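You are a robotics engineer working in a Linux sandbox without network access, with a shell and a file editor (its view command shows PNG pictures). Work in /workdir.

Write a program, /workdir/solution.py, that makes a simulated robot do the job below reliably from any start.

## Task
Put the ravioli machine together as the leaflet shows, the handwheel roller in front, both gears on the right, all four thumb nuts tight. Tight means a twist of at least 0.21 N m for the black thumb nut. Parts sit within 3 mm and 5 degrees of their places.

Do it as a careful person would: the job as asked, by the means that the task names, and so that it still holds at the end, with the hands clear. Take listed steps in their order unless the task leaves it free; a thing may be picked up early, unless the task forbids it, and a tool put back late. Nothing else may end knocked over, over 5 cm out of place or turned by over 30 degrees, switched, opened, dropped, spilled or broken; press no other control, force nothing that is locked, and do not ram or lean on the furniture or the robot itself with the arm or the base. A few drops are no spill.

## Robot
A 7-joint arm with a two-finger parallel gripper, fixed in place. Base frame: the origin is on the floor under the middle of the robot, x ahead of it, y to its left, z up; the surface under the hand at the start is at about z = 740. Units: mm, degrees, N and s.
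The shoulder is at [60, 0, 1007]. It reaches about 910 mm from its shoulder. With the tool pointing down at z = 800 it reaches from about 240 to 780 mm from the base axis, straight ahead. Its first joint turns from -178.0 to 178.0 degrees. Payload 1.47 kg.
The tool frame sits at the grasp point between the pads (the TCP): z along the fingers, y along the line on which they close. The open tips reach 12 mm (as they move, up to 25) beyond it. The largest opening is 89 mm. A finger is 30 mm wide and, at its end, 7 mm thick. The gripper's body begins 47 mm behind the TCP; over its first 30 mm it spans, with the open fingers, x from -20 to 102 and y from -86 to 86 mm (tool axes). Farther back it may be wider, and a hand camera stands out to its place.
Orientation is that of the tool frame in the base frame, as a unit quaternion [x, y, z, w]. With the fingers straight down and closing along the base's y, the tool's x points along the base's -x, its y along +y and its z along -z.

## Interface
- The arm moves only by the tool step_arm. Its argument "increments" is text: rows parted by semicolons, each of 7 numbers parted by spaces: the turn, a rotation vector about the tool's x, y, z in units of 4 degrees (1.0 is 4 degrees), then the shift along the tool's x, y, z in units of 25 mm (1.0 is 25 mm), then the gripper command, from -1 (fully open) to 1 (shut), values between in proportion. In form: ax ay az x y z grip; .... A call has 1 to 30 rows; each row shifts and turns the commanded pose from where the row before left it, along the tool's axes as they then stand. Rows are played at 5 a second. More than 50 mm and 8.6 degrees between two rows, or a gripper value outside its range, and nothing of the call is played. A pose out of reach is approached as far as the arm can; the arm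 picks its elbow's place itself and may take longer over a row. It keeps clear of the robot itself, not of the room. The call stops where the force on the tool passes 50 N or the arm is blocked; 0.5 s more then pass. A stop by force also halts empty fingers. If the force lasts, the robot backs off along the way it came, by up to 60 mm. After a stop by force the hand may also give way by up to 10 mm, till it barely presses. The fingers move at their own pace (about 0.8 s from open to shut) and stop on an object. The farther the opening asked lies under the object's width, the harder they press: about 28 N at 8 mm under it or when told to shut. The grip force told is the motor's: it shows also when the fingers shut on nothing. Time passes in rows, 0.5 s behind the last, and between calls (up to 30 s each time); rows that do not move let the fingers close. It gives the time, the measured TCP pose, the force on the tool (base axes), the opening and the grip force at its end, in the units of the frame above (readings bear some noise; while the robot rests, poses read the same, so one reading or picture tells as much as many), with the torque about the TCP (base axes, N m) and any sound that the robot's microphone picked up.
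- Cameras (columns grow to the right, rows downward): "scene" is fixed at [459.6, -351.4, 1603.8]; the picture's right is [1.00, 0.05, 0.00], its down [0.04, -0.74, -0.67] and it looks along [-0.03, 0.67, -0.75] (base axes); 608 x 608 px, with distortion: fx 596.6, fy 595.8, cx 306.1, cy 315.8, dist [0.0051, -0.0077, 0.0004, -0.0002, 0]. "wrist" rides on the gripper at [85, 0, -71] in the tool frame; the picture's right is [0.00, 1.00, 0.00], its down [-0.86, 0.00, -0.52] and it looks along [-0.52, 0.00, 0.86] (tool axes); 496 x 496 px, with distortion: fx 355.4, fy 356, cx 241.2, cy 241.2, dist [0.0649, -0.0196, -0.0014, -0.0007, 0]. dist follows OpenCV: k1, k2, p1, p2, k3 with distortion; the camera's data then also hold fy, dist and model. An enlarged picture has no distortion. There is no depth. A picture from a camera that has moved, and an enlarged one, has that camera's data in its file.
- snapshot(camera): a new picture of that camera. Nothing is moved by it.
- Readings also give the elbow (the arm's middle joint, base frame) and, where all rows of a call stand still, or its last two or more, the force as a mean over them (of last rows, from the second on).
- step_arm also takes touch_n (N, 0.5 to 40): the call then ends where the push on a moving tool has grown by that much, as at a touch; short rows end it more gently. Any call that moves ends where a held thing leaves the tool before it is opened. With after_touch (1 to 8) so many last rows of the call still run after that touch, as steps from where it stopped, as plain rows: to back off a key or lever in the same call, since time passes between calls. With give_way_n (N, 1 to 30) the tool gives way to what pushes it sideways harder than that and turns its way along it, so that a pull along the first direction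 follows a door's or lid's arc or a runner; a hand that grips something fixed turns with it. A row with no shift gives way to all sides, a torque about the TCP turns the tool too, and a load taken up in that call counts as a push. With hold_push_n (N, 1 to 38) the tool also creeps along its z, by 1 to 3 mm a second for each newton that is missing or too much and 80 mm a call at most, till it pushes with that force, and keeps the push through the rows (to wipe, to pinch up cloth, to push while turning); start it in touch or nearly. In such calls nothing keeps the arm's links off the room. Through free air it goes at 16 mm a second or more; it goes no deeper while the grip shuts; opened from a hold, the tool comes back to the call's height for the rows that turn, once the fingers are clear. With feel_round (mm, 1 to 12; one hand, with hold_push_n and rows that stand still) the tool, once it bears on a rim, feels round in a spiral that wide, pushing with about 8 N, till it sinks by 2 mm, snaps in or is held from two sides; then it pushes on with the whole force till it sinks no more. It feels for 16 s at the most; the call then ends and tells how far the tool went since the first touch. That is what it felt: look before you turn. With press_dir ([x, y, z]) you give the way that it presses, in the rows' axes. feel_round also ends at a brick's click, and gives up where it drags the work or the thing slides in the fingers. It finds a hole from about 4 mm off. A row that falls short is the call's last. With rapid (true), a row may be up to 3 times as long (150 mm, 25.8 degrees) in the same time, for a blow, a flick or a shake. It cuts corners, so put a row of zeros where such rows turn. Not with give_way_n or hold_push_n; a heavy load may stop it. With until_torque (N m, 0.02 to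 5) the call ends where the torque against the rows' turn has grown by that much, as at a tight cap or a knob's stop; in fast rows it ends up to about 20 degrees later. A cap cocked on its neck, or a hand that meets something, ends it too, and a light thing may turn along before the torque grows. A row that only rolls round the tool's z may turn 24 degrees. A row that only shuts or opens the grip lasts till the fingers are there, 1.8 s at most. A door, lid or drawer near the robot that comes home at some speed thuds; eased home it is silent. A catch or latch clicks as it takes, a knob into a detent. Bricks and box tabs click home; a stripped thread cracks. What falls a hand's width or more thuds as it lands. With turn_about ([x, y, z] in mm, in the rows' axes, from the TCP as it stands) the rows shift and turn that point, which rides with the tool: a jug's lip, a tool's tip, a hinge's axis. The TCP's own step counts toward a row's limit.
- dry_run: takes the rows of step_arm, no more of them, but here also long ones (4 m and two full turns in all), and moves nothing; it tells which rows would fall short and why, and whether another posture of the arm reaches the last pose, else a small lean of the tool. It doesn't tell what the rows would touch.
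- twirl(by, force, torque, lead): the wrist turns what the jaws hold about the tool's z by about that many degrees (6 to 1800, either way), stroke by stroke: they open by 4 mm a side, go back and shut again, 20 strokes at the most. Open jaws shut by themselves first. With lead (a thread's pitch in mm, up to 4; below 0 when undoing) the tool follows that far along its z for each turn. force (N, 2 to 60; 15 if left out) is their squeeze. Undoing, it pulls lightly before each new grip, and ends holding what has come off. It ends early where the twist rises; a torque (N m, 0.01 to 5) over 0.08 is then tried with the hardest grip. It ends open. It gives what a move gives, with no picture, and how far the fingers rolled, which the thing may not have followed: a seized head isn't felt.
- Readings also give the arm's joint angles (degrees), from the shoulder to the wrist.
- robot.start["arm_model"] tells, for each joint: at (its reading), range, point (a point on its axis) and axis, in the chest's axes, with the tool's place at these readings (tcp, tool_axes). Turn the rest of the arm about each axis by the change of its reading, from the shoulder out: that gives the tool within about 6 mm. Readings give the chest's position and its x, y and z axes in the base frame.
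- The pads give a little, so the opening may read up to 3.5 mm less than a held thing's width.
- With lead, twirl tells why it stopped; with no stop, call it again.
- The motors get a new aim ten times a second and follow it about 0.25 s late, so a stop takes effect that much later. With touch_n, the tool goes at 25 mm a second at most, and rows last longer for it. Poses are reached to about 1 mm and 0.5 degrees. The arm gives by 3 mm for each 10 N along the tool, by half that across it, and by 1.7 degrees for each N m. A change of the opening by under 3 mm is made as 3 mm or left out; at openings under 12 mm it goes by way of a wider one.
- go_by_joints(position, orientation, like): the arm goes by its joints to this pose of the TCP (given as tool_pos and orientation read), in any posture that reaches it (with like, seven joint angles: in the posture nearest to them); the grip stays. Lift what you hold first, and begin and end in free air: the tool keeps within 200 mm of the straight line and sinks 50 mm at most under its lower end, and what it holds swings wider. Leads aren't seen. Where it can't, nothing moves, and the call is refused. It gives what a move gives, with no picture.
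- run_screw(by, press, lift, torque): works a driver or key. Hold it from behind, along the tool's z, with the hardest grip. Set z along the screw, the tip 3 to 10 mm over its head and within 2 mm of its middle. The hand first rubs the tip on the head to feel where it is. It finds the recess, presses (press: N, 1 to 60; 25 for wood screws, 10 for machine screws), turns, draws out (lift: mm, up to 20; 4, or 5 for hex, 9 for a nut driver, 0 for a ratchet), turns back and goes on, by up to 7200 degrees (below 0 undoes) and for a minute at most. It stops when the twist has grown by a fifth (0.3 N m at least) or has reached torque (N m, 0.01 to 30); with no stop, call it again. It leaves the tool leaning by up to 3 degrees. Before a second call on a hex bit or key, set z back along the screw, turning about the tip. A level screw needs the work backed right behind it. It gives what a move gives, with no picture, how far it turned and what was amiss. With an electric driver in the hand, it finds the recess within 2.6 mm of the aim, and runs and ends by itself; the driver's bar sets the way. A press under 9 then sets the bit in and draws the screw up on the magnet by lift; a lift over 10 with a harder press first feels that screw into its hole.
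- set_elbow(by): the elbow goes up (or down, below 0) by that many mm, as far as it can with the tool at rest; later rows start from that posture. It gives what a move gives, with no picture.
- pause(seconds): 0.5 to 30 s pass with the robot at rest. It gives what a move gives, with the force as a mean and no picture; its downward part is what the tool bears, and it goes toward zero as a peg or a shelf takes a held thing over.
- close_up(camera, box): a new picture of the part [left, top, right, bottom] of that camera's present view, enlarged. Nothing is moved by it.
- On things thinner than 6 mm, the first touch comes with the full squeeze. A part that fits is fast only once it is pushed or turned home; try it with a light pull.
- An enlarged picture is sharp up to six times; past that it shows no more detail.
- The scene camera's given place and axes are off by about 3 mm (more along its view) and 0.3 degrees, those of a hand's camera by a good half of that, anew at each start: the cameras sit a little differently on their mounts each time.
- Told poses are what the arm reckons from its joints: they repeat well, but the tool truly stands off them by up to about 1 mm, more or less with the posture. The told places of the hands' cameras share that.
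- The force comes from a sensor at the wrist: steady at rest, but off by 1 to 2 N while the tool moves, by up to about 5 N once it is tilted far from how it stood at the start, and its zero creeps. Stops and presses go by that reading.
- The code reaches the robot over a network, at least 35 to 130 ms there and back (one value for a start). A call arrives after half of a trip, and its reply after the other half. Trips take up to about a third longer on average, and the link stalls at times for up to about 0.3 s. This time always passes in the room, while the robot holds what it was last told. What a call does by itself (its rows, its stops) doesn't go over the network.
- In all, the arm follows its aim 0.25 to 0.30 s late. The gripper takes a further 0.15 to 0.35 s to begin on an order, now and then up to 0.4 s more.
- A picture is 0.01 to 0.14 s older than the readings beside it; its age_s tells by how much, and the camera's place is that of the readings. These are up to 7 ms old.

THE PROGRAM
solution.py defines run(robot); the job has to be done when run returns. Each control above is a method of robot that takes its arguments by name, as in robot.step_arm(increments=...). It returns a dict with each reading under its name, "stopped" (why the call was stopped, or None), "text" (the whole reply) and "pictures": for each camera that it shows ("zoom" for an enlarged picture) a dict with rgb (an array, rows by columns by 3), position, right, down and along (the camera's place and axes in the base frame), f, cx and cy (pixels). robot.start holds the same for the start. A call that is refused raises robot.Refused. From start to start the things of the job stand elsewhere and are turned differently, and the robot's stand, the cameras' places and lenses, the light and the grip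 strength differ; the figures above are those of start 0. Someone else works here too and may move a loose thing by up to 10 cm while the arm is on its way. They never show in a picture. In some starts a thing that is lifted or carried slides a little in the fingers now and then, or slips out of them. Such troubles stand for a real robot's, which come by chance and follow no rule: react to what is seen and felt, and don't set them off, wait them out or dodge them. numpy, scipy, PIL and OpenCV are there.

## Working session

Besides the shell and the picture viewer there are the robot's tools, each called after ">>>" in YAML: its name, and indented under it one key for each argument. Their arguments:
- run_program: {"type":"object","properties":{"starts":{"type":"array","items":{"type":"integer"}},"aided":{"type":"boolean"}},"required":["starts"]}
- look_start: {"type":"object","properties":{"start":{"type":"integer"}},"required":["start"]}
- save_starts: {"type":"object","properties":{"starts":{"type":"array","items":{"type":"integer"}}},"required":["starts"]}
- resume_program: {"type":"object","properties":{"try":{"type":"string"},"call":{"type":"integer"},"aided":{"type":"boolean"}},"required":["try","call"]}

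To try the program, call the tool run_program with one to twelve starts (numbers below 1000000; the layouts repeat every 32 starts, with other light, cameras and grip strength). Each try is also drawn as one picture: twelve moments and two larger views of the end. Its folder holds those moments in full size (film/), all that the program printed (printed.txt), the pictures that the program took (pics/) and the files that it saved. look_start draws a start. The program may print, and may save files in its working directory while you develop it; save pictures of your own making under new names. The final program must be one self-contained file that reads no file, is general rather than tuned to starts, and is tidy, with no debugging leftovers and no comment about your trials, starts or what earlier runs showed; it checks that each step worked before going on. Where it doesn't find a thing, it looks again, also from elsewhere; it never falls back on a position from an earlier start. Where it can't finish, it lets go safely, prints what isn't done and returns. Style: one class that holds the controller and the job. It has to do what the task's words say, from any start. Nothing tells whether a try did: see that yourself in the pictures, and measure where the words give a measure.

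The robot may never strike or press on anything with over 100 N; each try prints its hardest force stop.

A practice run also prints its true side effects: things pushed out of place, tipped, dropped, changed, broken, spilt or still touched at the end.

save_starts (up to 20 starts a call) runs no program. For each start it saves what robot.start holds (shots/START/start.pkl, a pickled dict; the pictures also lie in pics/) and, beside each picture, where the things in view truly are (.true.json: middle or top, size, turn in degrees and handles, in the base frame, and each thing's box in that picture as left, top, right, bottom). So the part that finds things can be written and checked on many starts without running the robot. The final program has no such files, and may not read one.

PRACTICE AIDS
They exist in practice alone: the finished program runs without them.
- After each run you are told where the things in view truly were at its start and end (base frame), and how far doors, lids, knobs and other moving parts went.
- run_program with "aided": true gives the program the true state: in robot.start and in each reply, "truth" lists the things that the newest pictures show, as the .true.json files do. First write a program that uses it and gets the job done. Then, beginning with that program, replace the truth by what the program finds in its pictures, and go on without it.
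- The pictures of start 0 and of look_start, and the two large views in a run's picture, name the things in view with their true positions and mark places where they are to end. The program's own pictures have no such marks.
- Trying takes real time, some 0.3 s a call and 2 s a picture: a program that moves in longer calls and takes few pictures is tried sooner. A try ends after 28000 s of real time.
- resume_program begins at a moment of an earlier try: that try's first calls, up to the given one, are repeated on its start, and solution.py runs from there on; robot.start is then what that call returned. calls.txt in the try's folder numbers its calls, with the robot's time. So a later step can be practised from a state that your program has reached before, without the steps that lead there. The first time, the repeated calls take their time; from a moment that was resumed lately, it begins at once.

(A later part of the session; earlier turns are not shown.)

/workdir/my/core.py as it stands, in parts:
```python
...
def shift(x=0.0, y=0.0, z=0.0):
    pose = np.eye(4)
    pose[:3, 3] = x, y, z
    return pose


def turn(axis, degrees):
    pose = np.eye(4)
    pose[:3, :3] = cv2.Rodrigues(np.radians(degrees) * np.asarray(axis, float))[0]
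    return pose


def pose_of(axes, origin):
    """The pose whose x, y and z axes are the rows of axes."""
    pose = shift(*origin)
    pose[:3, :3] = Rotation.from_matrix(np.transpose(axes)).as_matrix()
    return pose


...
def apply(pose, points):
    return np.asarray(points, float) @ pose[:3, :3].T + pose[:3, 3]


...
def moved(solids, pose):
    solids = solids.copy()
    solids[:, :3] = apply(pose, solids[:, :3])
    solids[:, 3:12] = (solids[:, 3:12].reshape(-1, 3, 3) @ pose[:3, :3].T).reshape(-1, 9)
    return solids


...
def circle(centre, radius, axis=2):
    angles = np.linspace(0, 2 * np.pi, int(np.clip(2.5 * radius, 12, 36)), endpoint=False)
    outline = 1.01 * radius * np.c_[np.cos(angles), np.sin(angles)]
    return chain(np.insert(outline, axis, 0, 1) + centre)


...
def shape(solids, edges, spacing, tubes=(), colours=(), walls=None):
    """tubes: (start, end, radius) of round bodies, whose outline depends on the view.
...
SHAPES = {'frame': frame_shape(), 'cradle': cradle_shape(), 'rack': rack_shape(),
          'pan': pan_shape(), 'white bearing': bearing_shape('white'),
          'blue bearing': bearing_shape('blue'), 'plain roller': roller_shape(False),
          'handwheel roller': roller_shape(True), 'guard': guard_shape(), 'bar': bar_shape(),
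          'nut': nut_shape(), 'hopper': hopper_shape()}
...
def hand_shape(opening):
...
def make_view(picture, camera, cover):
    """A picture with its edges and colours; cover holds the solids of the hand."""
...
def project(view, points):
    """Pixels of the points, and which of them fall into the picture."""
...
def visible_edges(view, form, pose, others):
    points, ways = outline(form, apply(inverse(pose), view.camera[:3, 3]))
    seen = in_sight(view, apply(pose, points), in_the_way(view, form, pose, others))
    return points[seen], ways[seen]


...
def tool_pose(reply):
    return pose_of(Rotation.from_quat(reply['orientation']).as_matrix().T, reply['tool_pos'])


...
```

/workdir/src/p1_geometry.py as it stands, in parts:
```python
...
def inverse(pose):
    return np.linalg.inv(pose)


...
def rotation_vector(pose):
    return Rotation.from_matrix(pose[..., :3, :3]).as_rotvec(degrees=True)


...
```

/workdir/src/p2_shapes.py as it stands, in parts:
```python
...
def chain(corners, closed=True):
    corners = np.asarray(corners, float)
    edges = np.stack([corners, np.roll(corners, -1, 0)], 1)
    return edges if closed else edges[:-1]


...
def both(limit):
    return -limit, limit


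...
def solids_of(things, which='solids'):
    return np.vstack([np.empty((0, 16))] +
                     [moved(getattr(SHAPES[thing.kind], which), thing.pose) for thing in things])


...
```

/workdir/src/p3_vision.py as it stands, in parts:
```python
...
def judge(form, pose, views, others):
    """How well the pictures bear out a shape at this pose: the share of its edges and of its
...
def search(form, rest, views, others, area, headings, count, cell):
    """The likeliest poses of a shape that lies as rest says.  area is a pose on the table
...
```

>>> run_program:
  starts: [4,5,6,7,8,9,10,11,12,13,14,15]
  aided: true

```text
start 4: the program ran to its end; ended at 25 s after 22 calls; force stops 0; side effects: none; picture: runs/016_start4/film.png
truly, at the start (base frame, mm): white lower bearing middle [16.0, 600.0, 751.0], turned 164.0 degrees; blue upper bearing middle [186.0, 462.0, 751.0], turned 111.0 degrees; white lower bearing middle [208.0, 316.0, 751.0], turned -157.0 degrees; blue upper bearing middle [480.0, 477.0, 751.0], turned 107.0 degrees; white lower bearing middle [109.0, 514.0, 751.0], turned 61.0 degrees; blue upper bearing middle [107.0, 412.0, 751.0], turned 108.0 degrees; white lower bearing middle [269.0, 288.0, 751.0], turned -157.0 degrees; blue upper bearing middle [325.0, 411.0, 751.0], turned 75.0 degrees; handwheel roller middle [251.0, 584.0, 776.0], turned -42.0 degrees; plain roller middle [315.0, 634.0, 776.0], turned -42.0 degrees; catch pan middle [613.0, -85.0, 750.0], turned 44.0 degrees; yellow finger guard middle [663.0, 135.0, 771.0], turned -51.0 degrees; clamp bar middle [718.0, -26.0, 754.0], turned -148.0 degrees; yellow finger guard middle [694.0, 160.0, 771.0], turned -51.0 degrees; clamp bar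 middle [547.0, 207.0, 754.0], turned -46.0 degrees; filling hopper middle [860.0, 230.0, 772.0], turned -4.0 degrees
truly, at the end (base frame, mm): white lower bearing middle [16.0, 600.0, 751.0], turned 164.0 degrees; blue upper bearing middle [186.0, 462.0, 751.0], turned 111.0 degrees; white lower bearing middle [208.0, 316.0, 751.0], turned -157.0 degrees; blue upper bearing middle [480.0, 477.0, 751.0], turned 107.0 degrees; white lower bearing middle [109.0, 514.0, 751.0], turned 61.0 degrees; blue upper bearing middle [107.0, 412.0, 751.0], turned 108.0 degrees; white lower bearing middle [269.0, 288.0, 751.0], turned -157.0 degrees; blue upper bearing middle [325.0, 411.0, 751.0], turned 75.0 degrees; handwheel roller middle [251.0, 584.0, 776.0], turned -42.0 degrees; plain roller middle [315.0, 634.0, 776.0], turned -42.0 degrees; catch pan middle [613.0, -85.0, 750.0], turned 44.0 degrees; yellow finger guard middle [663.0, 135.0, 771.0], turned -51.0 degrees; clamp bar middle [718.0, -26.0, 754.0], turned -148.0 degrees; yellow finger guard middle [694.0, 160.0, 771.0], turned -51.0 degrees; clamp bar middle [547.0, 207.0, 754.0], turned -46.0 degrees; filling hopper middle [860.0, 230.0, 772.0], turned -4.0 degrees

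start 5: the program ran to its end; ended at 29 s after 22 calls; force stops 0; side effects: none; picture: runs/016_start5/film.png
truly, at the start (base frame, mm): white lower bearing middle [394.0, -28.0, 751.0], turned -133.0 degrees; blue upper bearing middle [437.0, -74.0, 751.0], turned -159.0 degrees; white lower bearing middle [457.0, 30.0, 751.0], turned -32.0 degrees; blue upper bearing middle [690.0, -38.0, 751.0], turned -67.0 degrees; white lower bearing middle [615.0, 9.0, 751.0], turned 7.0 degrees; blue upper bearing middle [533.0, -388.0, 751.0], turned 60.0 degrees; white lower bearing middle [306.0, -166.0, 751.0], turned 108.0 degrees; blue upper bearing middle [498.0, -291.0, 751.0], turned -72.0 degrees; handwheel roller middle [566.0, -138.0, 776.0], turned -135.0 degrees; plain roller middle [613.0, -205.0, 776.0], turned -135.0 degrees; catch pan middle [-13.0, -686.0, 750.0], turned 131.0 degrees; yellow finger guard middle [158.0, -531.0, 771.0], turned -137.0 degrees; clamp bar middle [5.0, -508.0, 754.0], turned -122.0 degrees; yellow finger guard middle [185.0, -560.0, 771.0], turned -137.0 degrees; clamp bar middle [85.0, -426.0, 754.0], turned -135.0 degrees; filling hopper middle [225.0, -734.0, 772.0], turned -67.0 degrees
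truly, at the end (base frame, mm): white lower bearing middle [394.0, -28.0, 751.0], turned -133.0 degrees; blue upper bearing middle [437.0, -74.0, 751.0], turned -159.0 degrees; white lower bearing middle [457.0, 30.0, 751.0], turned -32.0 degrees; blue upper bearing middle [690.0, -38.0, 751.0], turned -67.0 degrees; white lower bearing middle [615.0, 9.0, 751.0], turned 7.0 degrees; blue upper bearing middle [533.0, -388.0, 751.0], turned 60.0 degrees; white lower bearing middle [306.0, -166.0, 751.0], turned 108.0 degrees; blue upper bearing middle [498.0, -291.0, 751.0], turned -72.0 degrees; handwheel roller middle [566.0, -138.0, 776.0], turned -135.0 degrees; plain roller middle [613.0, -205.0, 776.0], turned -135.0 degrees; catch pan middle [-13.0, -686.0, 750.0], turned 131.0 degrees; yellow finger guard middle [158.0, -531.0, 771.0], turned -137.0 degrees; clamp bar middle [5.0, -508.0, 754.0], turned -122.0 degrees; yellow finger guard middle [185.0, -560.0, 771.0], turned -137.0 degrees; clamp bar middle [85.0, -426.0, 754.0], turned -135.0 degrees; filling hopper middle [225.0, -734.0, 772.0], turned -67.0 degrees

start 6: the program ran to its end; ended at 25 s after 22 calls; force stops 0; side effects: none; picture: runs/016_start6/film.png
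truly, at the start (base frame, mm): white lower bearing middle [363.0, 374.0, 751.0], turned 22.0 degrees; blue upper bearing middle [367.0, 314.0, 751.0], turned -70.0 degrees; white lower bearing middle [375.0, 159.0, 751.0], turned -72.0 degrees; blue upper bearing middle [549.0, 553.0, 751.0], turned -67.0 degrees; white lower bearing middle [392.0, 516.0, 751.0], turned -4.0 degrees; blue upper bearing middle [422.0, 333.0, 751.0], turned -33.0 degrees; white lower bearing middle [420.0, -51.0, 751.0], turned -53.0 degrees; blue upper bearing middle [407.0, 101.0, 751.0], turned 137.0 degrees; handwheel roller middle [552.0, 303.0, 776.0], turned -87.0 degrees; plain roller middle [632.0, 293.0, 776.0], turned -87.0 degrees; catch pan middle [514.0, -460.0, 750.0], turned -55.0 degrees; yellow finger guard middle [614.0, -253.0, 771.0], turned -104.0 degrees; clamp bar middle [432.0, -284.0, 754.0], turned -58.0 degrees; yellow finger guard middle [653.0, -263.0, 771.0], turned -104.0 degrees; clamp bar middle [396.0, -138.0, 754.0], turned -122.0 degrees; filling hopper middle [664.0, -44.0, 772.0], turned 84.0 degrees
truly, at the end (base frame, mm): white lower bearing middle [363.0, 374.0, 751.0], turned 22.0 degrees; blue upper bearing middle [367.0, 314.0, 751.0], turned -70.0 degrees; white lower bearing middle [375.0, 159.0, 751.0], turned -72.0 degrees; blue upper bearing middle [549.0, 553.0, 751.0], turned -67.0 degrees; white lower bearing middle [392.0, 516.0, 751.0], turned -4.0 degrees; blue upper bearing middle [422.0, 333.0, 751.0], turned -33.0 degrees; white lower bearing middle [420.0, -51.0, 751.0], turned -53.0 degrees; blue upper bearing middle [407.0, 101.0, 751.0], turned 137.0 degrees; handwheel roller middle [552.0, 303.0, 776.0], turned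 -87.0 degrees; plain roller middle [632.0, 293.0, 776.0], turned -87.0 degrees; catch pan middle [514.0, -460.0, 750.0], turned -55.0 degrees; yellow finger guard middle [614.0, -253.0, 771.0], turned -104.0 degrees; clamp bar middle [432.0, -284.0, 754.0], turned -58.0 degrees; yellow finger guard middle [653.0, -263.0, 771.0], turned -104.0 degrees; clamp bar middle [396.0, -138.0, 754.0], turned -122.0 degrees; filling hopper middle [664.0, -44.0, 772.0], turned 84.0 degrees

start 7: the program ran to its end; ended at 29 s after 22 calls; force stops 0; side effects: none; picture: runs/016_start7/film.png
truly, at the start (base frame, mm): white lower bearing middle [9.0, 659.0, 751.0], turned -70.0 degrees; blue upper bearing middle [233.0, 484.0, 751.0], turned 131.0 degrees; white lower bearing middle [443.0, 585.0, 751.0], turned -116.0 degrees; blue upper bearing middle [188.0, 655.0, 751.0], turned 137.0 degrees; white lower bearing middle [253.0, 421.0, 751.0], turned -18.0 degrees; blue upper bearing middle [288.0, 460.0, 751.0], turned 25.0 degrees; white lower bearing middle [128.0, 569.0, 751.0], turned 138.0 degrees; blue upper bearing middle [114.0, 637.0, 751.0], turned 81.0 degrees; handwheel roller middle [279.0, 684.0, 776.0], turned -45.0 degrees; plain roller middle [345.0, 731.0, 776.0], turned -45.0 degrees; catch pan middle [723.0, 23.0, 750.0], turned -50.0 degrees; yellow finger guard middle [695.0, 205.0, 771.0], turned -48.0 degrees; clamp bar middle [379.0, 228.0, 754.0], turned 41.0 degrees; yellow finger guard middle [725.0, 231.0, 771.0], turned -48.0 degrees; clamp bar middle [579.0, 171.0, 754.0], turned -26.0 degrees; filling hopper middle [634.0, 345.0, 772.0], turned 47.0 degrees
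truly, at the end (base frame, mm): white lower bearing middle [9.0, 659.0, 751.0], turned -70.0 degrees; blue upper bearing middle [233.0, 484.0, 751.0], turned 131.0 degrees; white lower bearing middle [443.0, 585.0, 751.0], turned -116.0 degrees; blue upper bearing middle [188.0, 655.0, 751.0], turned 137.0 degrees; white lower bearing middle [253.0, 421.0, 751.0], turned -18.0 degrees; blue upper bearing middle [288.0, 460.0, 751.0], turned 25.0 degrees; white lower bearing middle [128.0, 569.0, 751.0], turned 138.0 degrees; blue upper bearing middle [114.0, 637.0, 751.0], turned 81.0 degrees; handwheel roller middle [279.0, 684.0, 776.0], turned -45.0 degrees; plain roller middle [345.0, 731.0, 776.0], turned -45.0 degrees; catch pan middle [723.0, 23.0, 750.0], turned -50.0 degrees; yellow finger guard middle [695.0, 205.0, 771.0], turned -48.0 degrees; clamp bar middle [379.0, 228.0, 754.0], turned 41.0 degrees; yellow finger guard middle [725.0, 231.0, 771.0], turned -48.0 degrees; clamp bar middle [579.0, 171.0, 754.0], turned -26.0 degrees; filling hopper middle [634.0, 345.0, 772.0], turned 47.0 degrees

start 8: the program ran to its end; ended at 30 s after 22 calls; force stops 0; side effects: none; picture: runs/016_start8/film.png
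truly, at the start (base frame, mm): white lower bearing middle [73.0, 703.0, 751.0], turned 176.0 degrees; blue upper bearing middle [127.0, 559.0, 751.0], turned 49.0 degrees; white lower bearing middle [235.0, 468.0, 751.0], turned 43.0 degrees; blue upper bearing middle [53.0, 518.0, 751.0], turned -107.0 degrees; white lower bearing middle [105.0, 482.0, 751.0], turned 97.0 degrees; blue upper bearing middle [204.0, 525.0, 751.0], turned 176.0 degrees; white lower bearing middle [0.0, 669.0, 751.0], turned 94.0 degrees; blue upper bearing middle [436.0, 564.0, 751.0], turned -5.0 degrees; handwheel roller middle [246.0, 610.0, 776.0], turned -45.0 degrees; plain roller middle [313.0, 656.0, 776.0], turned -45.0 degrees; catch pan middle [748.0, -21.0, 750.0], turned 63.0 degrees; yellow finger guard middle [637.0, 202.0, 771.0], turned -48.0 degrees; clamp bar middle [380.0, 318.0, 754.0], turned 51.0 degrees; yellow finger guard middle [667.0, 228.0, 771.0], turned -48.0 degrees; clamp bar middle [474.0, 160.0, 754.0], turned -36.0 degrees; filling hopper middle [796.0, 272.0, 772.0], turned 102.0 degrees
truly, at the end (base frame, mm): blue upper bearing middle [127.0, 559.0, 751.0], turned 49.0 degrees; white lower bearing middle [235.0, 468.0, 751.0], turned 43.0 degrees; blue upper bearing middle [53.0, 518.0, 751.0], turned -107.0 degrees; white lower bearing middle [105.0, 482.0, 751.0], turned 97.0 degrees; blue upper bearing middle [204.0, 525.0, 751.0], turned 176.0 degrees; white lower bearing middle [0.0, 669.0, 751.0], turned 94.0 degrees; blue upper bearing middle [436.0, 564.0, 751.0], turned -5.0 degrees; handwheel roller middle [246.0, 610.0, 776.0], turned -45.0 degrees; plain roller middle [313.0, 656.0, 776.0], turned -45.0 degrees; catch pan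 middle [748.0, -21.0, 750.0], turned 63.0 degrees; yellow finger guard middle [637.0, 202.0, 771.0], turned -48.0 degrees; clamp bar middle [380.0, 318.0, 754.0], turned 51.0 degrees; yellow finger guard middle [667.0, 228.0, 771.0], turned -48.0 degrees; clamp bar middle [474.0, 160.0, 754.0], turned -36.0 degrees; filling hopper middle [796.0, 272.0, 772.0], turned 102.0 degrees; black thumb nut middle [217.0, 361.0, 749.0], turned 172.0 degrees

start 9: the program ran to its end; ended at 24 s after 22 calls; force stops 0; side effects: none; picture: runs/016_start9/film.png
truly, at the start (base frame, mm): white lower bearing middle [19.0, 556.0, 751.0], turned 26.0 degrees; blue upper bearing middle [119.0, 583.0, 751.0], turned -38.0 degrees; white lower bearing middle [265.0, 430.0, 751.0], turned 50.0 degrees; blue upper bearing middle [123.0, 371.0, 751.0], turned -153.0 degrees; white lower bearing middle [315.0, 296.0, 751.0], turned -37.0 degrees; blue upper bearing middle [480.0, 513.0, 751.0], turned -172.0 degrees; white lower bearing middle [145.0, 521.0, 751.0], turned -154.0 degrees; blue upper bearing middle [177.0, 460.0, 751.0], turned -173.0 degrees; handwheel roller middle [201.0, 604.0, 776.0], turned -45.0 degrees; plain roller middle [267.0, 650.0, 776.0], turned -45.0 degrees; catch pan middle [751.0, -8.0, 750.0], turned 29.0 degrees; yellow finger guard middle [573.0, 199.0, 771.0], turned -49.0 degrees; clamp bar middle [524.0, 132.0, 754.0], turned 43.0 degrees; yellow finger guard middle [603.0, 225.0, 771.0], turned -49.0 degrees; clamp bar middle [576.0, 371.0, 754.0], turned 15.0 degrees; filling hopper middle [728.0, 248.0, 772.0], turned -50.0 degrees
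truly, at the end (base frame, mm): white lower bearing middle [19.0, 556.0, 751.0], turned 26.0 degrees; blue upper bearing middle [119.0, 583.0, 751.0], turned -38.0 degrees; white lower bearing middle [265.0, 430.0, 751.0], turned 50.0 degrees; blue upper bearing middle [123.0, 371.0, 751.0], turned -153.0 degrees; white lower bearing middle [315.0, 296.0, 751.0], turned -37.0 degrees; blue upper bearing middle [480.0, 513.0, 751.0], turned -172.0 degrees; white lower bearing middle [145.0, 521.0, 751.0], turned -154.0 degrees; blue upper bearing middle [177.0, 460.0, 751.0], turned -173.0 degrees; handwheel roller middle [201.0, 604.0, 776.0], turned -45.0 degrees; plain roller middle [267.0, 650.0, 776.0], turned -45.0 degrees; catch pan middle [751.0, -8.0, 750.0], turned 29.0 degrees; yellow finger guard middle [573.0, 199.0, 771.0], turned -49.0 degrees; clamp bar middle [524.0, 132.0, 754.0], turned 43.0 degrees; yellow finger guard middle [603.0, 225.0, 771.0], turned -49.0 degrees; clamp bar middle [576.0, 371.0, 754.0], turned 15.0 degrees; filling hopper middle [728.0, 248.0, 772.0], turned -50.0 degrees

start 10: the program ran to its end; ended at 26 s after 22 calls; force stops 0; side effects: none; picture: runs/016_start10/film.png
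truly, at the start (base frame, mm): white lower bearing middle [193.0, 587.0, 751.0], turned 151.0 degrees; blue upper bearing middle [292.0, 500.0, 751.0], turned 114.0 degrees; white lower bearing middle [112.0, 699.0, 751.0], turned -15.0 degrees; blue upper bearing middle [331.0, 456.0, 751.0], turned 168.0 degrees; white lower bearing middle [117.0, 590.0, 751.0], turned -96.0 degrees; blue upper bearing middle [453.0, 682.0, 751.0], turned -95.0 degrees; white lower bearing middle [492.0, 609.0, 751.0], turned -153.0 degrees; blue upper bearing middle [51.0, 608.0, 751.0], turned -18.0 degrees; handwheel roller middle [277.0, 645.0, 776.0], turned -48.0 degrees; plain roller middle [345.0, 689.0, 776.0], turned -48.0 degrees; catch pan middle [711.0, 59.0, 750.0], turned 41.0 degrees; yellow finger guard middle [746.0, 256.0, 771.0], turned -73.0 degrees; clamp bar middle [510.0, 253.0, 754.0], turned 50.0 degrees; yellow finger guard middle [784.0, 268.0, 771.0], turned -73.0 degrees; clamp bar middle [607.0, 175.0, 754.0], turned -45.0 degrees; filling hopper middle [655.0, 370.0, 772.0], turned 51.0 degrees
truly, at the end (base frame, mm): white lower bearing middle [193.0, 587.0, 751.0], turned 151.0 degrees; blue upper bearing middle [292.0, 500.0, 751.0], turned 114.0 degrees; white lower bearing middle [112.0, 699.0, 751.0], turned -15.0 degrees; blue upper bearing middle [331.0, 456.0, 751.0], turned 168.0 degrees; white lower bearing middle [117.0, 590.0, 751.0], turned -96.0 degrees; blue upper bearing middle [453.0, 682.0, 751.0], turned -95.0 degrees; white lower bearing middle [492.0, 609.0, 751.0], turned -153.0 degrees; blue upper bearing middle [51.0, 608.0, 751.0], turned -18.0 degrees; handwheel roller middle [277.0, 645.0, 776.0], turned -48.0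 degrees; plain roller middle [345.0, 689.0, 776.0], turned -48.0 degrees; catch pan middle [711.0, 59.0, 750.0], turned 41.0 degrees; yellow finger guard middle [746.0, 256.0, 771.0], turned -73.0 degrees; clamp bar middle [510.0, 253.0, 754.0], turned 50.0 degrees; yellow finger guard middle [784.0, 268.0, 771.0], turned -73.0 degrees; clamp bar middle [607.0, 175.0, 754.0], turned -45.0 degrees; filling hopper middle [655.0, 370.0, 772.0], turned 51.0 degrees

start 11: the program ran to its end; ended at 31 s after 22 calls; force stops 0; side effects: none; picture: runs/016_start11/film.png
truly, at the start (base frame, mm): white lower bearing middle [494.0, 467.0, 751.0], turned 100.0 degrees; blue upper bearing middle [728.0, 165.0, 751.0], turned -161.0 degrees; white lower bearing middle [444.0, 328.0, 751.0], turned 42.0 degrees; blue upper bearing middle [489.0, 84.0, 751.0], turned 14.0 degrees; white lower bearing middle [405.0, 517.0, 751.0], turned -1.0 degrees; blue upper bearing middle [434.0, 400.0, 751.0], turned 112.0 degrees; white lower bearing middle [413.0, 258.0, 751.0], turned 114.0 degrees; blue upper bearing middle [436.0, 139.0, 751.0], turned -90.0 degrees; handwheel roller middle [555.0, 298.0, 776.0], turned -99.0 degrees; plain roller middle [631.0, 271.0, 776.0], turned -99.0 degrees; catch pan middle [466.0, -470.0, 750.0], turned 9.0 degrees; yellow finger guard middle [696.0, -281.0, 771.0], turned -86.0 degrees; clamp bar middle [444.0, -160.0, 754.0], turned -86.0 degrees; yellow finger guard middle [736.0, -278.0, 771.0], turned -86.0 degrees; clamp bar middle [566.0, -256.0, 754.0], turned -77.0 degrees; filling hopper middle [684.0, -136.0, 772.0], turned 13.0 degrees
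truly, at the end (base frame, mm): white lower bearing middle [494.0, 467.0, 751.0], turned 100.0 degrees; blue upper bearing middle [728.0, 165.0, 751.0], turned -161.0 degrees; blue upper bearing middle [489.0, 84.0, 751.0], turned 14.0 degrees; white lower bearing middle [405.0, 517.0, 751.0], turned -1.0 degrees; white lower bearing middle [413.0, 258.0, 751.0], turned 114.0 degrees; blue upper bearing middle [436.0, 139.0, 751.0], turned -90.0 degrees; handwheel roller middle [555.0, 298.0, 776.0], turned -99.0 degrees; plain roller middle [631.0, 271.0, 776.0], turned -99.0 degrees; catch pan middle [466.0, -470.0, 750.0], turned 9.0 degrees; yellow finger guard middle [696.0, -281.0, 771.0], turned -86.0 degrees; clamp bar middle [444.0, -160.0, 754.0], turned -86.0 degrees; yellow finger guard middle [736.0, -278.0, 771.0], turned -86.0 degrees; clamp bar middle [566.0, -256.0, 754.0], turned -77.0 degrees; filling hopper middle [684.0, -136.0, 772.0], turned 13.0 degrees; black thumb nut middle [465.0, 189.0, 749.0], turned -78.0 degrees; black thumb nut middle [434.0, 13.0, 749.0], turned -89.0 degrees

start 12: the program ran to its end; ended at 27 s after 22 calls; force stops 0; side effects: none; picture: runs/016_start12/film.png
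truly, at the start (base frame, mm): white lower bearing middle [212.0, 374.0, 751.0], turned -77.0 degrees; blue upper bearing middle [300.0, 228.0, 751.0], turned -7.0 degrees; white lower bearing middle [376.0, 266.0, 751.0], turned 106.0 degrees; blue upper bearing middle [148.0, 358.0, 751.0], turned -63.0 degrees; white lower bearing middle [620.0, 327.0, 751.0], turned 79.0 degrees; blue upper bearing middle [356.0, 124.0, 751.0], turned -111.0 degrees; white lower bearing middle [476.0, 289.0, 751.0], turned -59.0 degrees; blue upper bearing middle [485.0, 110.0, 751.0], turned 103.0 degrees; handwheel roller middle [347.0, 402.0, 776.0], turned -46.0 degrees; plain roller middle [415.0, 447.0, 776.0], turned -46.0 degrees; catch pan middle [820.0, -230.0, 750.0], turned -35.0 degrees; yellow finger guard middle [830.0, -50.0, 771.0], turned -49.0 degrees; clamp bar middle [652.0, 11.0, 754.0], turned -49.0 degrees; yellow finger guard middle [860.0, -24.0, 771.0], turned -49.0 degrees; clamp bar middle [662.0, -70.0, 754.0], turned 123.0 degrees; filling hopper middle [914.0, 24.0, 772.0], turned -46.0 degrees
truly, at the end (base frame, mm): white lower bearing middle [212.0, 374.0, 751.0], turned -77.0 degrees; blue upper bearing middle [300.0, 228.0, 751.0], turned -7.0 degrees; white lower bearing middle [376.0, 266.0, 751.0], turned 106.0 degrees; blue upper bearing middle [148.0, 358.0, 751.0], turned -63.0 degrees; white lower bearing middle [620.0, 327.0, 751.0], turned 79.0 degrees; blue upper bearing middle [356.0, 124.0, 751.0], turned -111.0 degrees; white lower bearing middle [476.0, 289.0, 751.0], turned -59.0 degrees; blue upper bearing middle [485.0, 110.0, 751.0], turned 103.0 degrees; handwheel roller middle [347.0, 402.0, 776.0], turned -46.0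 degrees; plain roller middle [415.0, 447.0, 776.0], turned -46.0 degrees; catch pan middle [820.0, -230.0, 750.0], turned -35.0 degrees; yellow finger guard middle [830.0, -50.0, 771.0], turned -49.0 degrees; clamp bar middle [652.0, 11.0, 754.0], turned -49.0 degrees; yellow finger guard middle [860.0, -24.0, 771.0], turned -49.0 degrees; clamp bar middle [662.0, -70.0, 754.0], turned 123.0 degrees; filling hopper middle [914.0, 24.0, 772.0], turned -46.0 degrees

start 13: the program ran to its end; ended at 28 s after 22 calls; force stops 0; side effects: none; picture: runs/016_start13/film.png
truly, at the start (base frame, mm): white lower bearing middle [5.0, 546.0, 751.0], turned -146.0 degrees; blue upper bearing middle [130.0, 565.0, 751.0], turned 7.0 degrees; white lower bearing middle [60.0, 596.0, 751.0], turned 48.0 degrees; blue upper bearing middle [158.0, 440.0, 751.0], turned 104.0 degrees; white lower bearing middle [207.0, 478.0, 751.0], turned -113.0 degrees; blue upper bearing middle [226.0, 419.0, 751.0], turned 84.0 degrees; white lower bearing middle [84.0, 454.0, 751.0], turned -180.0 degrees; blue upper bearing middle [475.0, 523.0, 751.0], turned 109.0 degrees; handwheel roller middle [199.0, 604.0, 776.0], turned -48.0 degrees; plain roller middle [268.0, 647.0, 776.0], turned -48.0 degrees; catch pan middle [675.0, 18.0, 750.0], turned 133.0 degrees; yellow finger guard middle [577.0, 246.0, 771.0], turned -57.0 degrees; clamp bar middle [425.0, 180.0, 754.0], turned 158.0 degrees; yellow finger guard middle [611.0, 267.0, 771.0], turned -57.0 degrees; clamp bar middle [508.0, 123.0, 754.0], turned -56.0 degrees; filling hopper middle [756.0, 298.0, 772.0], turned -48.0 degrees
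truly, at the end (base frame, mm): white lower bearing middle [5.0, 546.0, 751.0], turned -146.0 degrees; white lower bearing middle [60.0, 596.0, 751.0], turned 48.0 degrees; blue upper bearing middle [158.0, 440.0, 751.0], turned 104.0 degrees; white lower bearing middle [207.0, 478.0, 751.0], turned -113.0 degrees; blue upper bearing middle [226.0, 419.0, 751.0], turned 84.0 degrees; white lower bearing middle [84.0, 454.0, 751.0], turned -180.0 degrees; blue upper bearing middle [475.0, 523.0, 751.0], turned 109.0 degrees; handwheel roller middle [199.0, 604.0, 776.0], turned -48.0 degrees; plain roller middle [268.0, 647.0, 776.0], turned -48.0 degrees; catch pan middle [675.0, 18.0, 750.0], turned 133.0 degrees; yellow finger guard middle [577.0, 246.0, 771.0], turned -57.0 degrees; clamp bar middle [425.0, 180.0, 754.0], turned 158.0 degrees; yellow finger guard middle [611.0, 267.0, 771.0], turned -57.0 degrees; clamp bar middle [508.0, 123.0, 754.0], turned -56.0 degrees; filling hopper middle [756.0, 298.0, 772.0], turned -48.0 degrees; black thumb nut middle [208.0, 348.0, 749.0], turned -36.0 degrees

start 14: the program ran to its end; ended at 26 s after 22 calls; force stops 0; side effects: none; picture: runs/016_start14/film.png
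truly, at the start (base frame, mm): white lower bearing middle [65.0, 589.0, 751.0], turned 175.0 degrees; blue upper bearing middle [213.0, 435.0, 751.0], turned -137.0 degrees; white lower bearing middle [149.0, 395.0, 751.0], turned 38.0 degrees; blue upper bearing middle [241.0, 315.0, 751.0], turned 13.0 degrees; white lower bearing middle [396.0, 460.0, 751.0], turned -20.0 degrees; blue upper bearing middle [99.0, 635.0, 751.0], turned 34.0 degrees; white lower bearing middle [193.0, 356.0, 751.0], turned 130.0 degrees; blue upper bearing middle [425.0, 577.0, 751.0], turned -127.0 degrees; handwheel roller middle [240.0, 541.0, 776.0], turned -50.0 degrees; plain roller middle [311.0, 582.0, 776.0], turned -50.0 degrees; catch pan middle [638.0, -81.0, 750.0], turned 50.0 degrees; yellow finger guard middle [679.0, 109.0, 771.0], turned -44.0 degrees; clamp bar middle [624.0, 293.0, 754.0], turned -155.0 degrees; yellow finger guard middle [707.0, 138.0, 771.0], turned -44.0 degrees; clamp bar middle [548.0, 98.0, 754.0], turned 101.0 degrees; filling hopper middle [835.0, 200.0, 772.0], turned -127.0 degrees
truly, at the end (base frame, mm): white lower bearing middle [65.0, 589.0, 751.0], turned 175.0 degrees; blue upper bearing middle [213.0, 435.0, 751.0], turned -137.0 degrees; white lower bearing middle [149.0, 395.0, 751.0], turned 38.0 degrees; blue upper bearing middle [241.0, 315.0, 751.0], turned 13.0 degrees; white lower bearing middle [396.0, 460.0, 751.0], turned -20.0 degrees; blue upper bearing middle [99.0, 635.0, 751.0], turned 34.0 degrees; white lower bearing middle [193.0, 356.0, 751.0], turned 130.0 degrees; blue upper bearing middle [425.0, 577.0, 751.0], turned -127.0 degrees; handwheel roller middle [240.0, 541.0, 776.0], turned -50.0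 degrees; plain roller middle [311.0, 582.0, 776.0], turned -50.0 degrees; catch pan middle [638.0, -81.0, 750.0], turned 50.0 degrees; yellow finger guard middle [679.0, 109.0, 771.0], turned -44.0 degrees; clamp bar middle [624.0, 293.0, 754.0], turned -155.0 degrees; yellow finger guard middle [707.0, 138.0, 771.0], turned -44.0 degrees; clamp bar middle [548.0, 98.0, 754.0], turned 101.0 degrees; filling hopper middle [835.0, 200.0, 772.0], turned -127.0 degrees

start 15: the program ran to its end; ended at 27 s after 22 calls; force stops 0; side effects: none; picture: runs/016_start15/film.png
truly, at the start (base frame, mm): white lower bearing middle [373.0, 523.0, 751.0], turned -18.0 degrees; blue upper bearing middle [431.0, 372.0, 751.0], turned 66.0 degrees; white lower bearing middle [426.0, 522.0, 751.0], turned 173.0 degrees; blue upper bearing middle [363.0, 442.0, 751.0], turned -49.0 degrees; white lower bearing middle [351.0, 354.0, 751.0], turned -80.0 degrees; blue upper bearing middle [478.0, 443.0, 751.0], turned 141.0 degrees; white lower bearing middle [350.0, -139.0, 751.0], turned 112.0 degrees; blue upper bearing middle [417.0, 119.0, 751.0], turned -54.0 degrees; handwheel roller middle [554.0, 331.0, 776.0], turned -85.0 degrees; plain roller middle [635.0, 323.0, 776.0], turned -85.0 degrees; catch pan middle [410.0, -422.0, 750.0], turned 134.0 degrees; yellow finger guard middle [580.0, -291.0, 771.0], turned -108.0 degrees; clamp bar middle [519.0, -175.0, 754.0], turned -93.0 degrees; yellow finger guard middle [618.0, -304.0, 771.0], turned -108.0 degrees; clamp bar middle [463.0, -260.0, 754.0], turned -68.0 degrees; filling hopper middle [712.0, -61.0, 772.0], turned 82.0 degrees
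truly, at the end (base frame, mm): white lower bearing middle [373.0, 523.0, 751.0], turned -18.0 degrees; blue upper bearing middle [431.0, 372.0, 751.0], turned 66.0 degrees; white lower bearing middle [426.0, 522.0, 751.0], turned 173.0 degrees; blue upper bearing middle [363.0, 442.0, 751.0], turned -49.0 degrees; white lower bearing middle [351.0, 354.0, 751.0], turned -80.0 degrees; blue upper bearing middle [478.0, 443.0, 751.0], turned 141.0 degrees; white lower bearing middle [350.0, -139.0, 751.0], turned 112.0 degrees; blue upper bearing middle [417.0, 119.0, 751.0], turned -54.0 degrees; handwheel roller middle [554.0, 331.0, 776.0], turned -85.0 degrees; plain roller middle [635.0, 323.0, 776.0], turned -85.0 degrees; catch pan middle [410.0, -422.0, 750.0], turned 134.0 degrees; yellow finger guard middle [580.0, -291.0, 771.0], turned -108.0 degrees; clamp bar middle [519.0, -175.0, 754.0], turned -93.0 degrees; yellow finger guard middle [618.0, -304.0, 771.0], turned -108.0 degrees; clamp bar middle [463.0, -260.0, 754.0], turned -68.0 degrees; filling hopper middle [712.0, -61.0, 772.0], turned 82.0 degrees
```

```bash
cd /workdir/runs; for f in 016*/log.txt; do echo $f $(grep -h wall $f | cut -c6-9) $(grep -h -E '^cal \[' $f | cut -c1-100); done; grep -h -E 'no view|refused' 016*/log.txt
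```

```text
016_start10/log.txt 5079 5139 cal [494.9 424.2 740. ] [ -0. -0. -45.] [-0.4 1.5 0.7] [0.5 0.5 1. ] namespace(edges=np.float64(0
016_start11/log.txt 5032 5103 cal [599.8 0.4 740. ] [ -0. 0. -89.9] [-0.4 1.4 -2.6] [-0.4 -2. -0.5] namespace(edges=np.flo
016_start12/log.txt 5077 5136 cal [601. 176.9 740. ] [ -0. -0. -44.8] [ 0.4 -1.1 2.2] [-0.2 0.8 -0. ] namespace(edges=np.flo
016_start13/log.txt 5076 5139 cal [389.4 388.7 740. ] [ -0. -0. -44.9] [2.2 0. 1.8] [-0.7 -0.4 -1.1] namespace(edges=np.float6
016_start14/log.txt 5119 5167 cal [459.4 318.4 740. ] [ -0. -0. -45.1] [ 2.1 0.2 -0.3] [ 0.6 -1. -0.3] namespace(edges=np.flo
016_start15/log.txt 5122 5169 cal [549.5 0.4 740. ] [ -0. 0. -89.8] [ 2.1 0.1 -2.2] [ 0.6 0.1 -1.5] namespace(edges=np.flo
016_start4/log.txt 5118 5163 cal [460.5 318.1 740. ] [ 0. -0. -45.] [ 0.5 -1.1 0.5] [-0.4 -0.1 0.1] namespace(edges=np.float6
016_start5/log.txt 5033 5096 cal [ 353.4 -353.4 740. ] [ -0. 0. -135.1] [1.6 1.2 4.1] [ 0. -0.9 -0.9] namespace(edges=np.
016_start6/log.txt 5032 5085 cal [550.1 49.4 740. ] [ -0. -0. -90.] [ 1. 0.7 -2.6] [ 0.3 -1.4 1.5] namespace(edges=np.float6
016_start7/log.txt 5119 5169 cal [493.5 424.3 740. ] [ -0. 0. -44.8] [-0.9 1.2 -3.6] [ 1.7 0.2 -1.6] namespace(edges=np.flo
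016_start8/log.txt 5032 5101 cal [459.8 389. 740. ] [ 0. 0. -45.] [ 2. 0.5 -5. ] [-1.6 0.8 -0.5] namespace(edges=np.float6
016_start9/log.txt 5078 5139 cal [423.3 353.7 740. ] [ -0. 0. -45.] [-0.5 -0.6 -1.6] [-3.6 1.4 1.6] namespace(edges=np.float6
```

```bash
cd /workdir; cat > my/data.py <<'E'
import sys; sys.path.insert(0,'/workdir/my')
from core import *
import pickle, glob, json, time
np.set_printoptions(precision=1,suppress=True,linewidth=200)
NOTHING=np.empty((0,16))
KIND={'white lower bearing':'white bearing','blue upper bearing':'blue bearing','catch pan':'pan','yellow finger guard':'guard','clamp bar':'bar','filling hopper':'hopper','black thumb nut':'nut','plain roller':'plain roller','handwheel roller':'handwheel roller'}
def campose(p): return pose_of([p['right'],p['down'],p['along']],p['position'])
def true_thing(t):
    k=KIND.get(t['name'])
    if not k: return None
    P=shift(*t['centre'])@turn(Z,t['yaw'])
    if 'roller' in k: P=P@shift(7 if 'hand' in k else -7.5)
    else: P[2,3]=t['foot_top_z'][0]
    return Record(kind=k,pose=P)
def load(n):
    start,F,mount,log=pickle.load(open(glob.glob(f'/workdir/runs/01[56]_start{n}/survey.pkl')[0],'rb'))
    views=[];truth={}
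    for name,r in log:
        p=r['pictures']['wrist']; v=make_view(p,campose(p)@mount,moved(hand_shape(88).solids[6:],tool_pose(r))); v.rgb=p['rgb']; v.name=name; views.append(v)
        for t in r['truth']: truth[t['name'],tuple(t['centre'])]=t
    for t in start['truth']: truth[t['name'],tuple(t['centre'])]=t
    return Record(start=start,F=F,mount=mount,views=views,truth=[t for t in map(true_thing,truth.values()) if t],raw=list(truth.values()))
def draw(view,things,scale=2,box=None,colour=(0,255,0),others=NOTHING):
    im=cv2.resize(view.rgb[:,:,::-1],None,fx=scale,fy=scale,interpolation=cv2.INTER_CUBIC)
    for t in things:
        pts,_=visible_edges(view,SHAPES[t.kind],t.pose,others)
        if len(pts):
            for u,v in ((project(view,apply(t.pose,pts))[0]+0.5)*scale-0.5): cv2.circle(im,(int(round(u)),int(round(v))),0 if scale<3 else 1,getattr(t,'colour',colour),-1)
    return im
def crop(view,things,P,half,size=500):
    c=project(view,np.array([P]))[0][0]; h=half*view.focal[0]/np.linalg.norm(view.camera[:3,3]-P); k=size/2/h
    M=np.array([[k,0,size/2-k*c[0]],[0,k,size/2-k*c[1]]]); im=cv2.warpAffine(np.ascontiguousarray(view.rgb[:,:,::-1]),M,(size,size),flags=cv2.INTER_CUBIC)
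    for t in things:
        pts,_=visible_edges(view,SHAPES[t.kind],t.pose,NOTHING)
        if len(pts):
            for u,v in (project(view,apply(t.pose,pts))[0]-c)*k+size/2: cv2.circle(im,(int(round(u)),int(round(v))),1,getattr(t,'colour',(0,255,0)),-1)
    return im
def sheet(ims,cols,path='/workdir/my/a.png'):
    h=max(i.shape[0] for i in ims); w=max(i.shape[1] for i in ims)
    M=np.zeros((h*((len(ims)+cols-1)//cols),w*cols,3),np.uint8)
    for k,i in enumerate(ims): M[k//cols*h:k//cols*h+i.shape[0],k%cols*w:k%cols*w+i.shape[1]]=i
    cv2.imwrite(path,M)
E
python3 - <<'E'
import sys; sys.path.insert(0,'/workdir/my')
from data import *
d=load(4)
print(len(d.truth),{t['name'] for t in d.raw})
sheet([draw(v,[],1) for v in d.views[5:]],3)
E
```

```text
16 {'filling hopper', 'clamp bar', 'catch pan', 'white lower bearing', 'handwheel roller', 'blue upper bearing', 'yellow finger guard', 'plain roller'}
```

View /workdir/my/a.png

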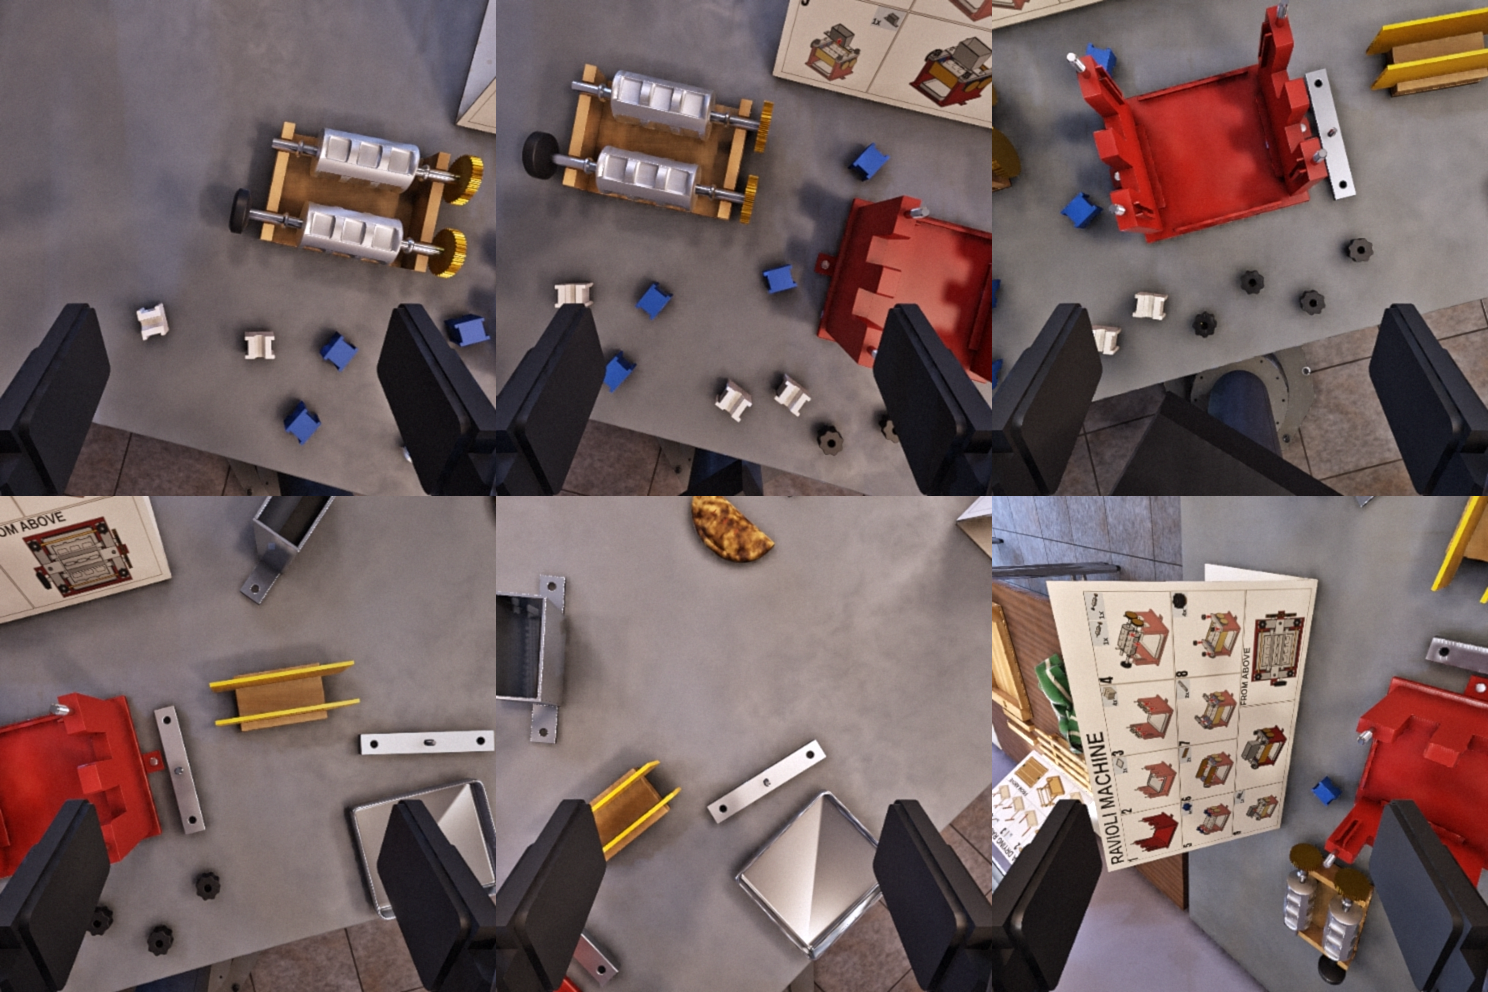

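```bash
cd /workdir; cat > my/leaf.py <<'E'
from data import *
from scipy.optimize import least_squares
d=load(4); V=d.views[5:]
obs=[(5,0,(1109-992,871-496)),(5,1,(1047-992,581-496)),(5,2,(1316-992,578-496)),(5,3,(1281-992,827-496)),(5,4,(1205-992,564-496)),(1,3,(773-496,77)),(3,2,(171,577-496)),(0,3,(458,124))]
def corners(a):
    B=d.F@shift(a[0],a[1],0)@turn(Z,a[2]); M=B@shift(z=a[7])@turn(X,-a[3]); w,h=a[4]/2,a[5]
    return np.vstack([apply(M,[(-w,0,h),(w,0,h),(w,0,0),(-w,0,0)]),apply(B,[(w,a[6],2)])])
def f(a):
    C=corners(a); return np.concatenate([project(V[v],C[k:k+1])[0][0]-p for v,k,p in obs])
r=least_squares(f,[0,220,0,25,380,280,140,2]); print(r.x,r.fun)
a0=r.x
def form(a):
    w,h=a[0]/2,a[1]; M=shift(z=a[3])@turn(X,-a[2])
    return shape([moved(box(both(w),(0,2),(0,h)),M)],[chain(apply(M,[(-w,0,h),(w,0,h),(w,0,0),(-w,0,0)]))],6.0)
SHAPES['leaflet']=form([a0[4],a0[5],a0[3],a0[7]])
ims=[]
for n in range(16):
    d=load(n); O=solids_of([Record(kind='frame',pose=d.F)])
    t=time.time()
    (sc,P),(s2,_)=search(SHAPES['leaflet'],np.eye(4),d.views[5:],O,(d.F,both(150),(130,330)),range(-30,31,2),2,4.0)
    P=fit(SHAPES['leaflet'],P,d.views,O,np.array([20,20,0,0,0,5]))
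    L=inverse(d.F)@P; j=judge(SHAPES['leaflet'],P,d.views,O)
    print(n,'%.2f %.2f'%(sc,s2),L[:2,3],rotation_vector(L)[2].round(1),'%.2f %.2f'%(j.edges,j.seen),'%.1fs'%(time.time()-t))
    ims.append(draw(d.views[-1],[Record(kind='leaflet',pose=P)],0.75))
sheet(ims,4)
E
cd my; python3 leaf.py
```

```text
[-18.9 200.1   1.   29.8 418.8 298.4 191.7   5.9] [-0.1  0.1  0.1 -0.4  0.4  1.4 -1.6 -0.1  0.1 -0.7  0.8 -0.4  0.1 -0.9 -0.9  1.7]
0 0.69 0.68 [ 92.5 204.9] 1.9 0.69 2.45 0.2s
1 0.70 0.68 [-45.1 224.7] 0.3 0.68 2.40 0.2s
2 0.72 0.71 [ 13. 227.] 0.5 0.76 2.18 0.2s
3 0.70 0.68 [ 88.6 184.4] -3.2 0.80 2.58 0.2s
4 0.73 0.71 [-18.9 199.7] 0.8 0.80 2.39 0.2s
5 0.71 0.70 [  3.1 190.8] 0.4 0.84 2.73 0.2s
6 0.81 0.78 [ 95.9 210.6] 8.6 0.77 2.69 0.2s
7 0.72 0.71 [123.8 160.4] 1.2 0.86 2.85 0.3s
8 0.76 0.73 [-53.9 194.5] -1.2 0.86 2.97 0.2s
9 0.75 0.73 [-70.3 209.1] -4.1 0.65 2.18 0.2s
10 0.71 0.69 [ 71.3 214.1] 5.2 0.73 2.07 0.2s
11 0.73 0.71 [ 28.2 215. ] 1.9 0.89 2.69 0.2s
12 0.74 0.72 [ 28.  217.9] -5.9 0.59 2.21 0.2s
13 0.74 0.71 [-25.2 228. ] 2.3 0.84 2.28 0.2s
14 0.72 0.71 [-75.7 206.8] 3.7 0.80 2.83 0.2s
15 0.66 0.66 [ 57.1 231.8] -1.8 0.64 2.20 0.2s
```

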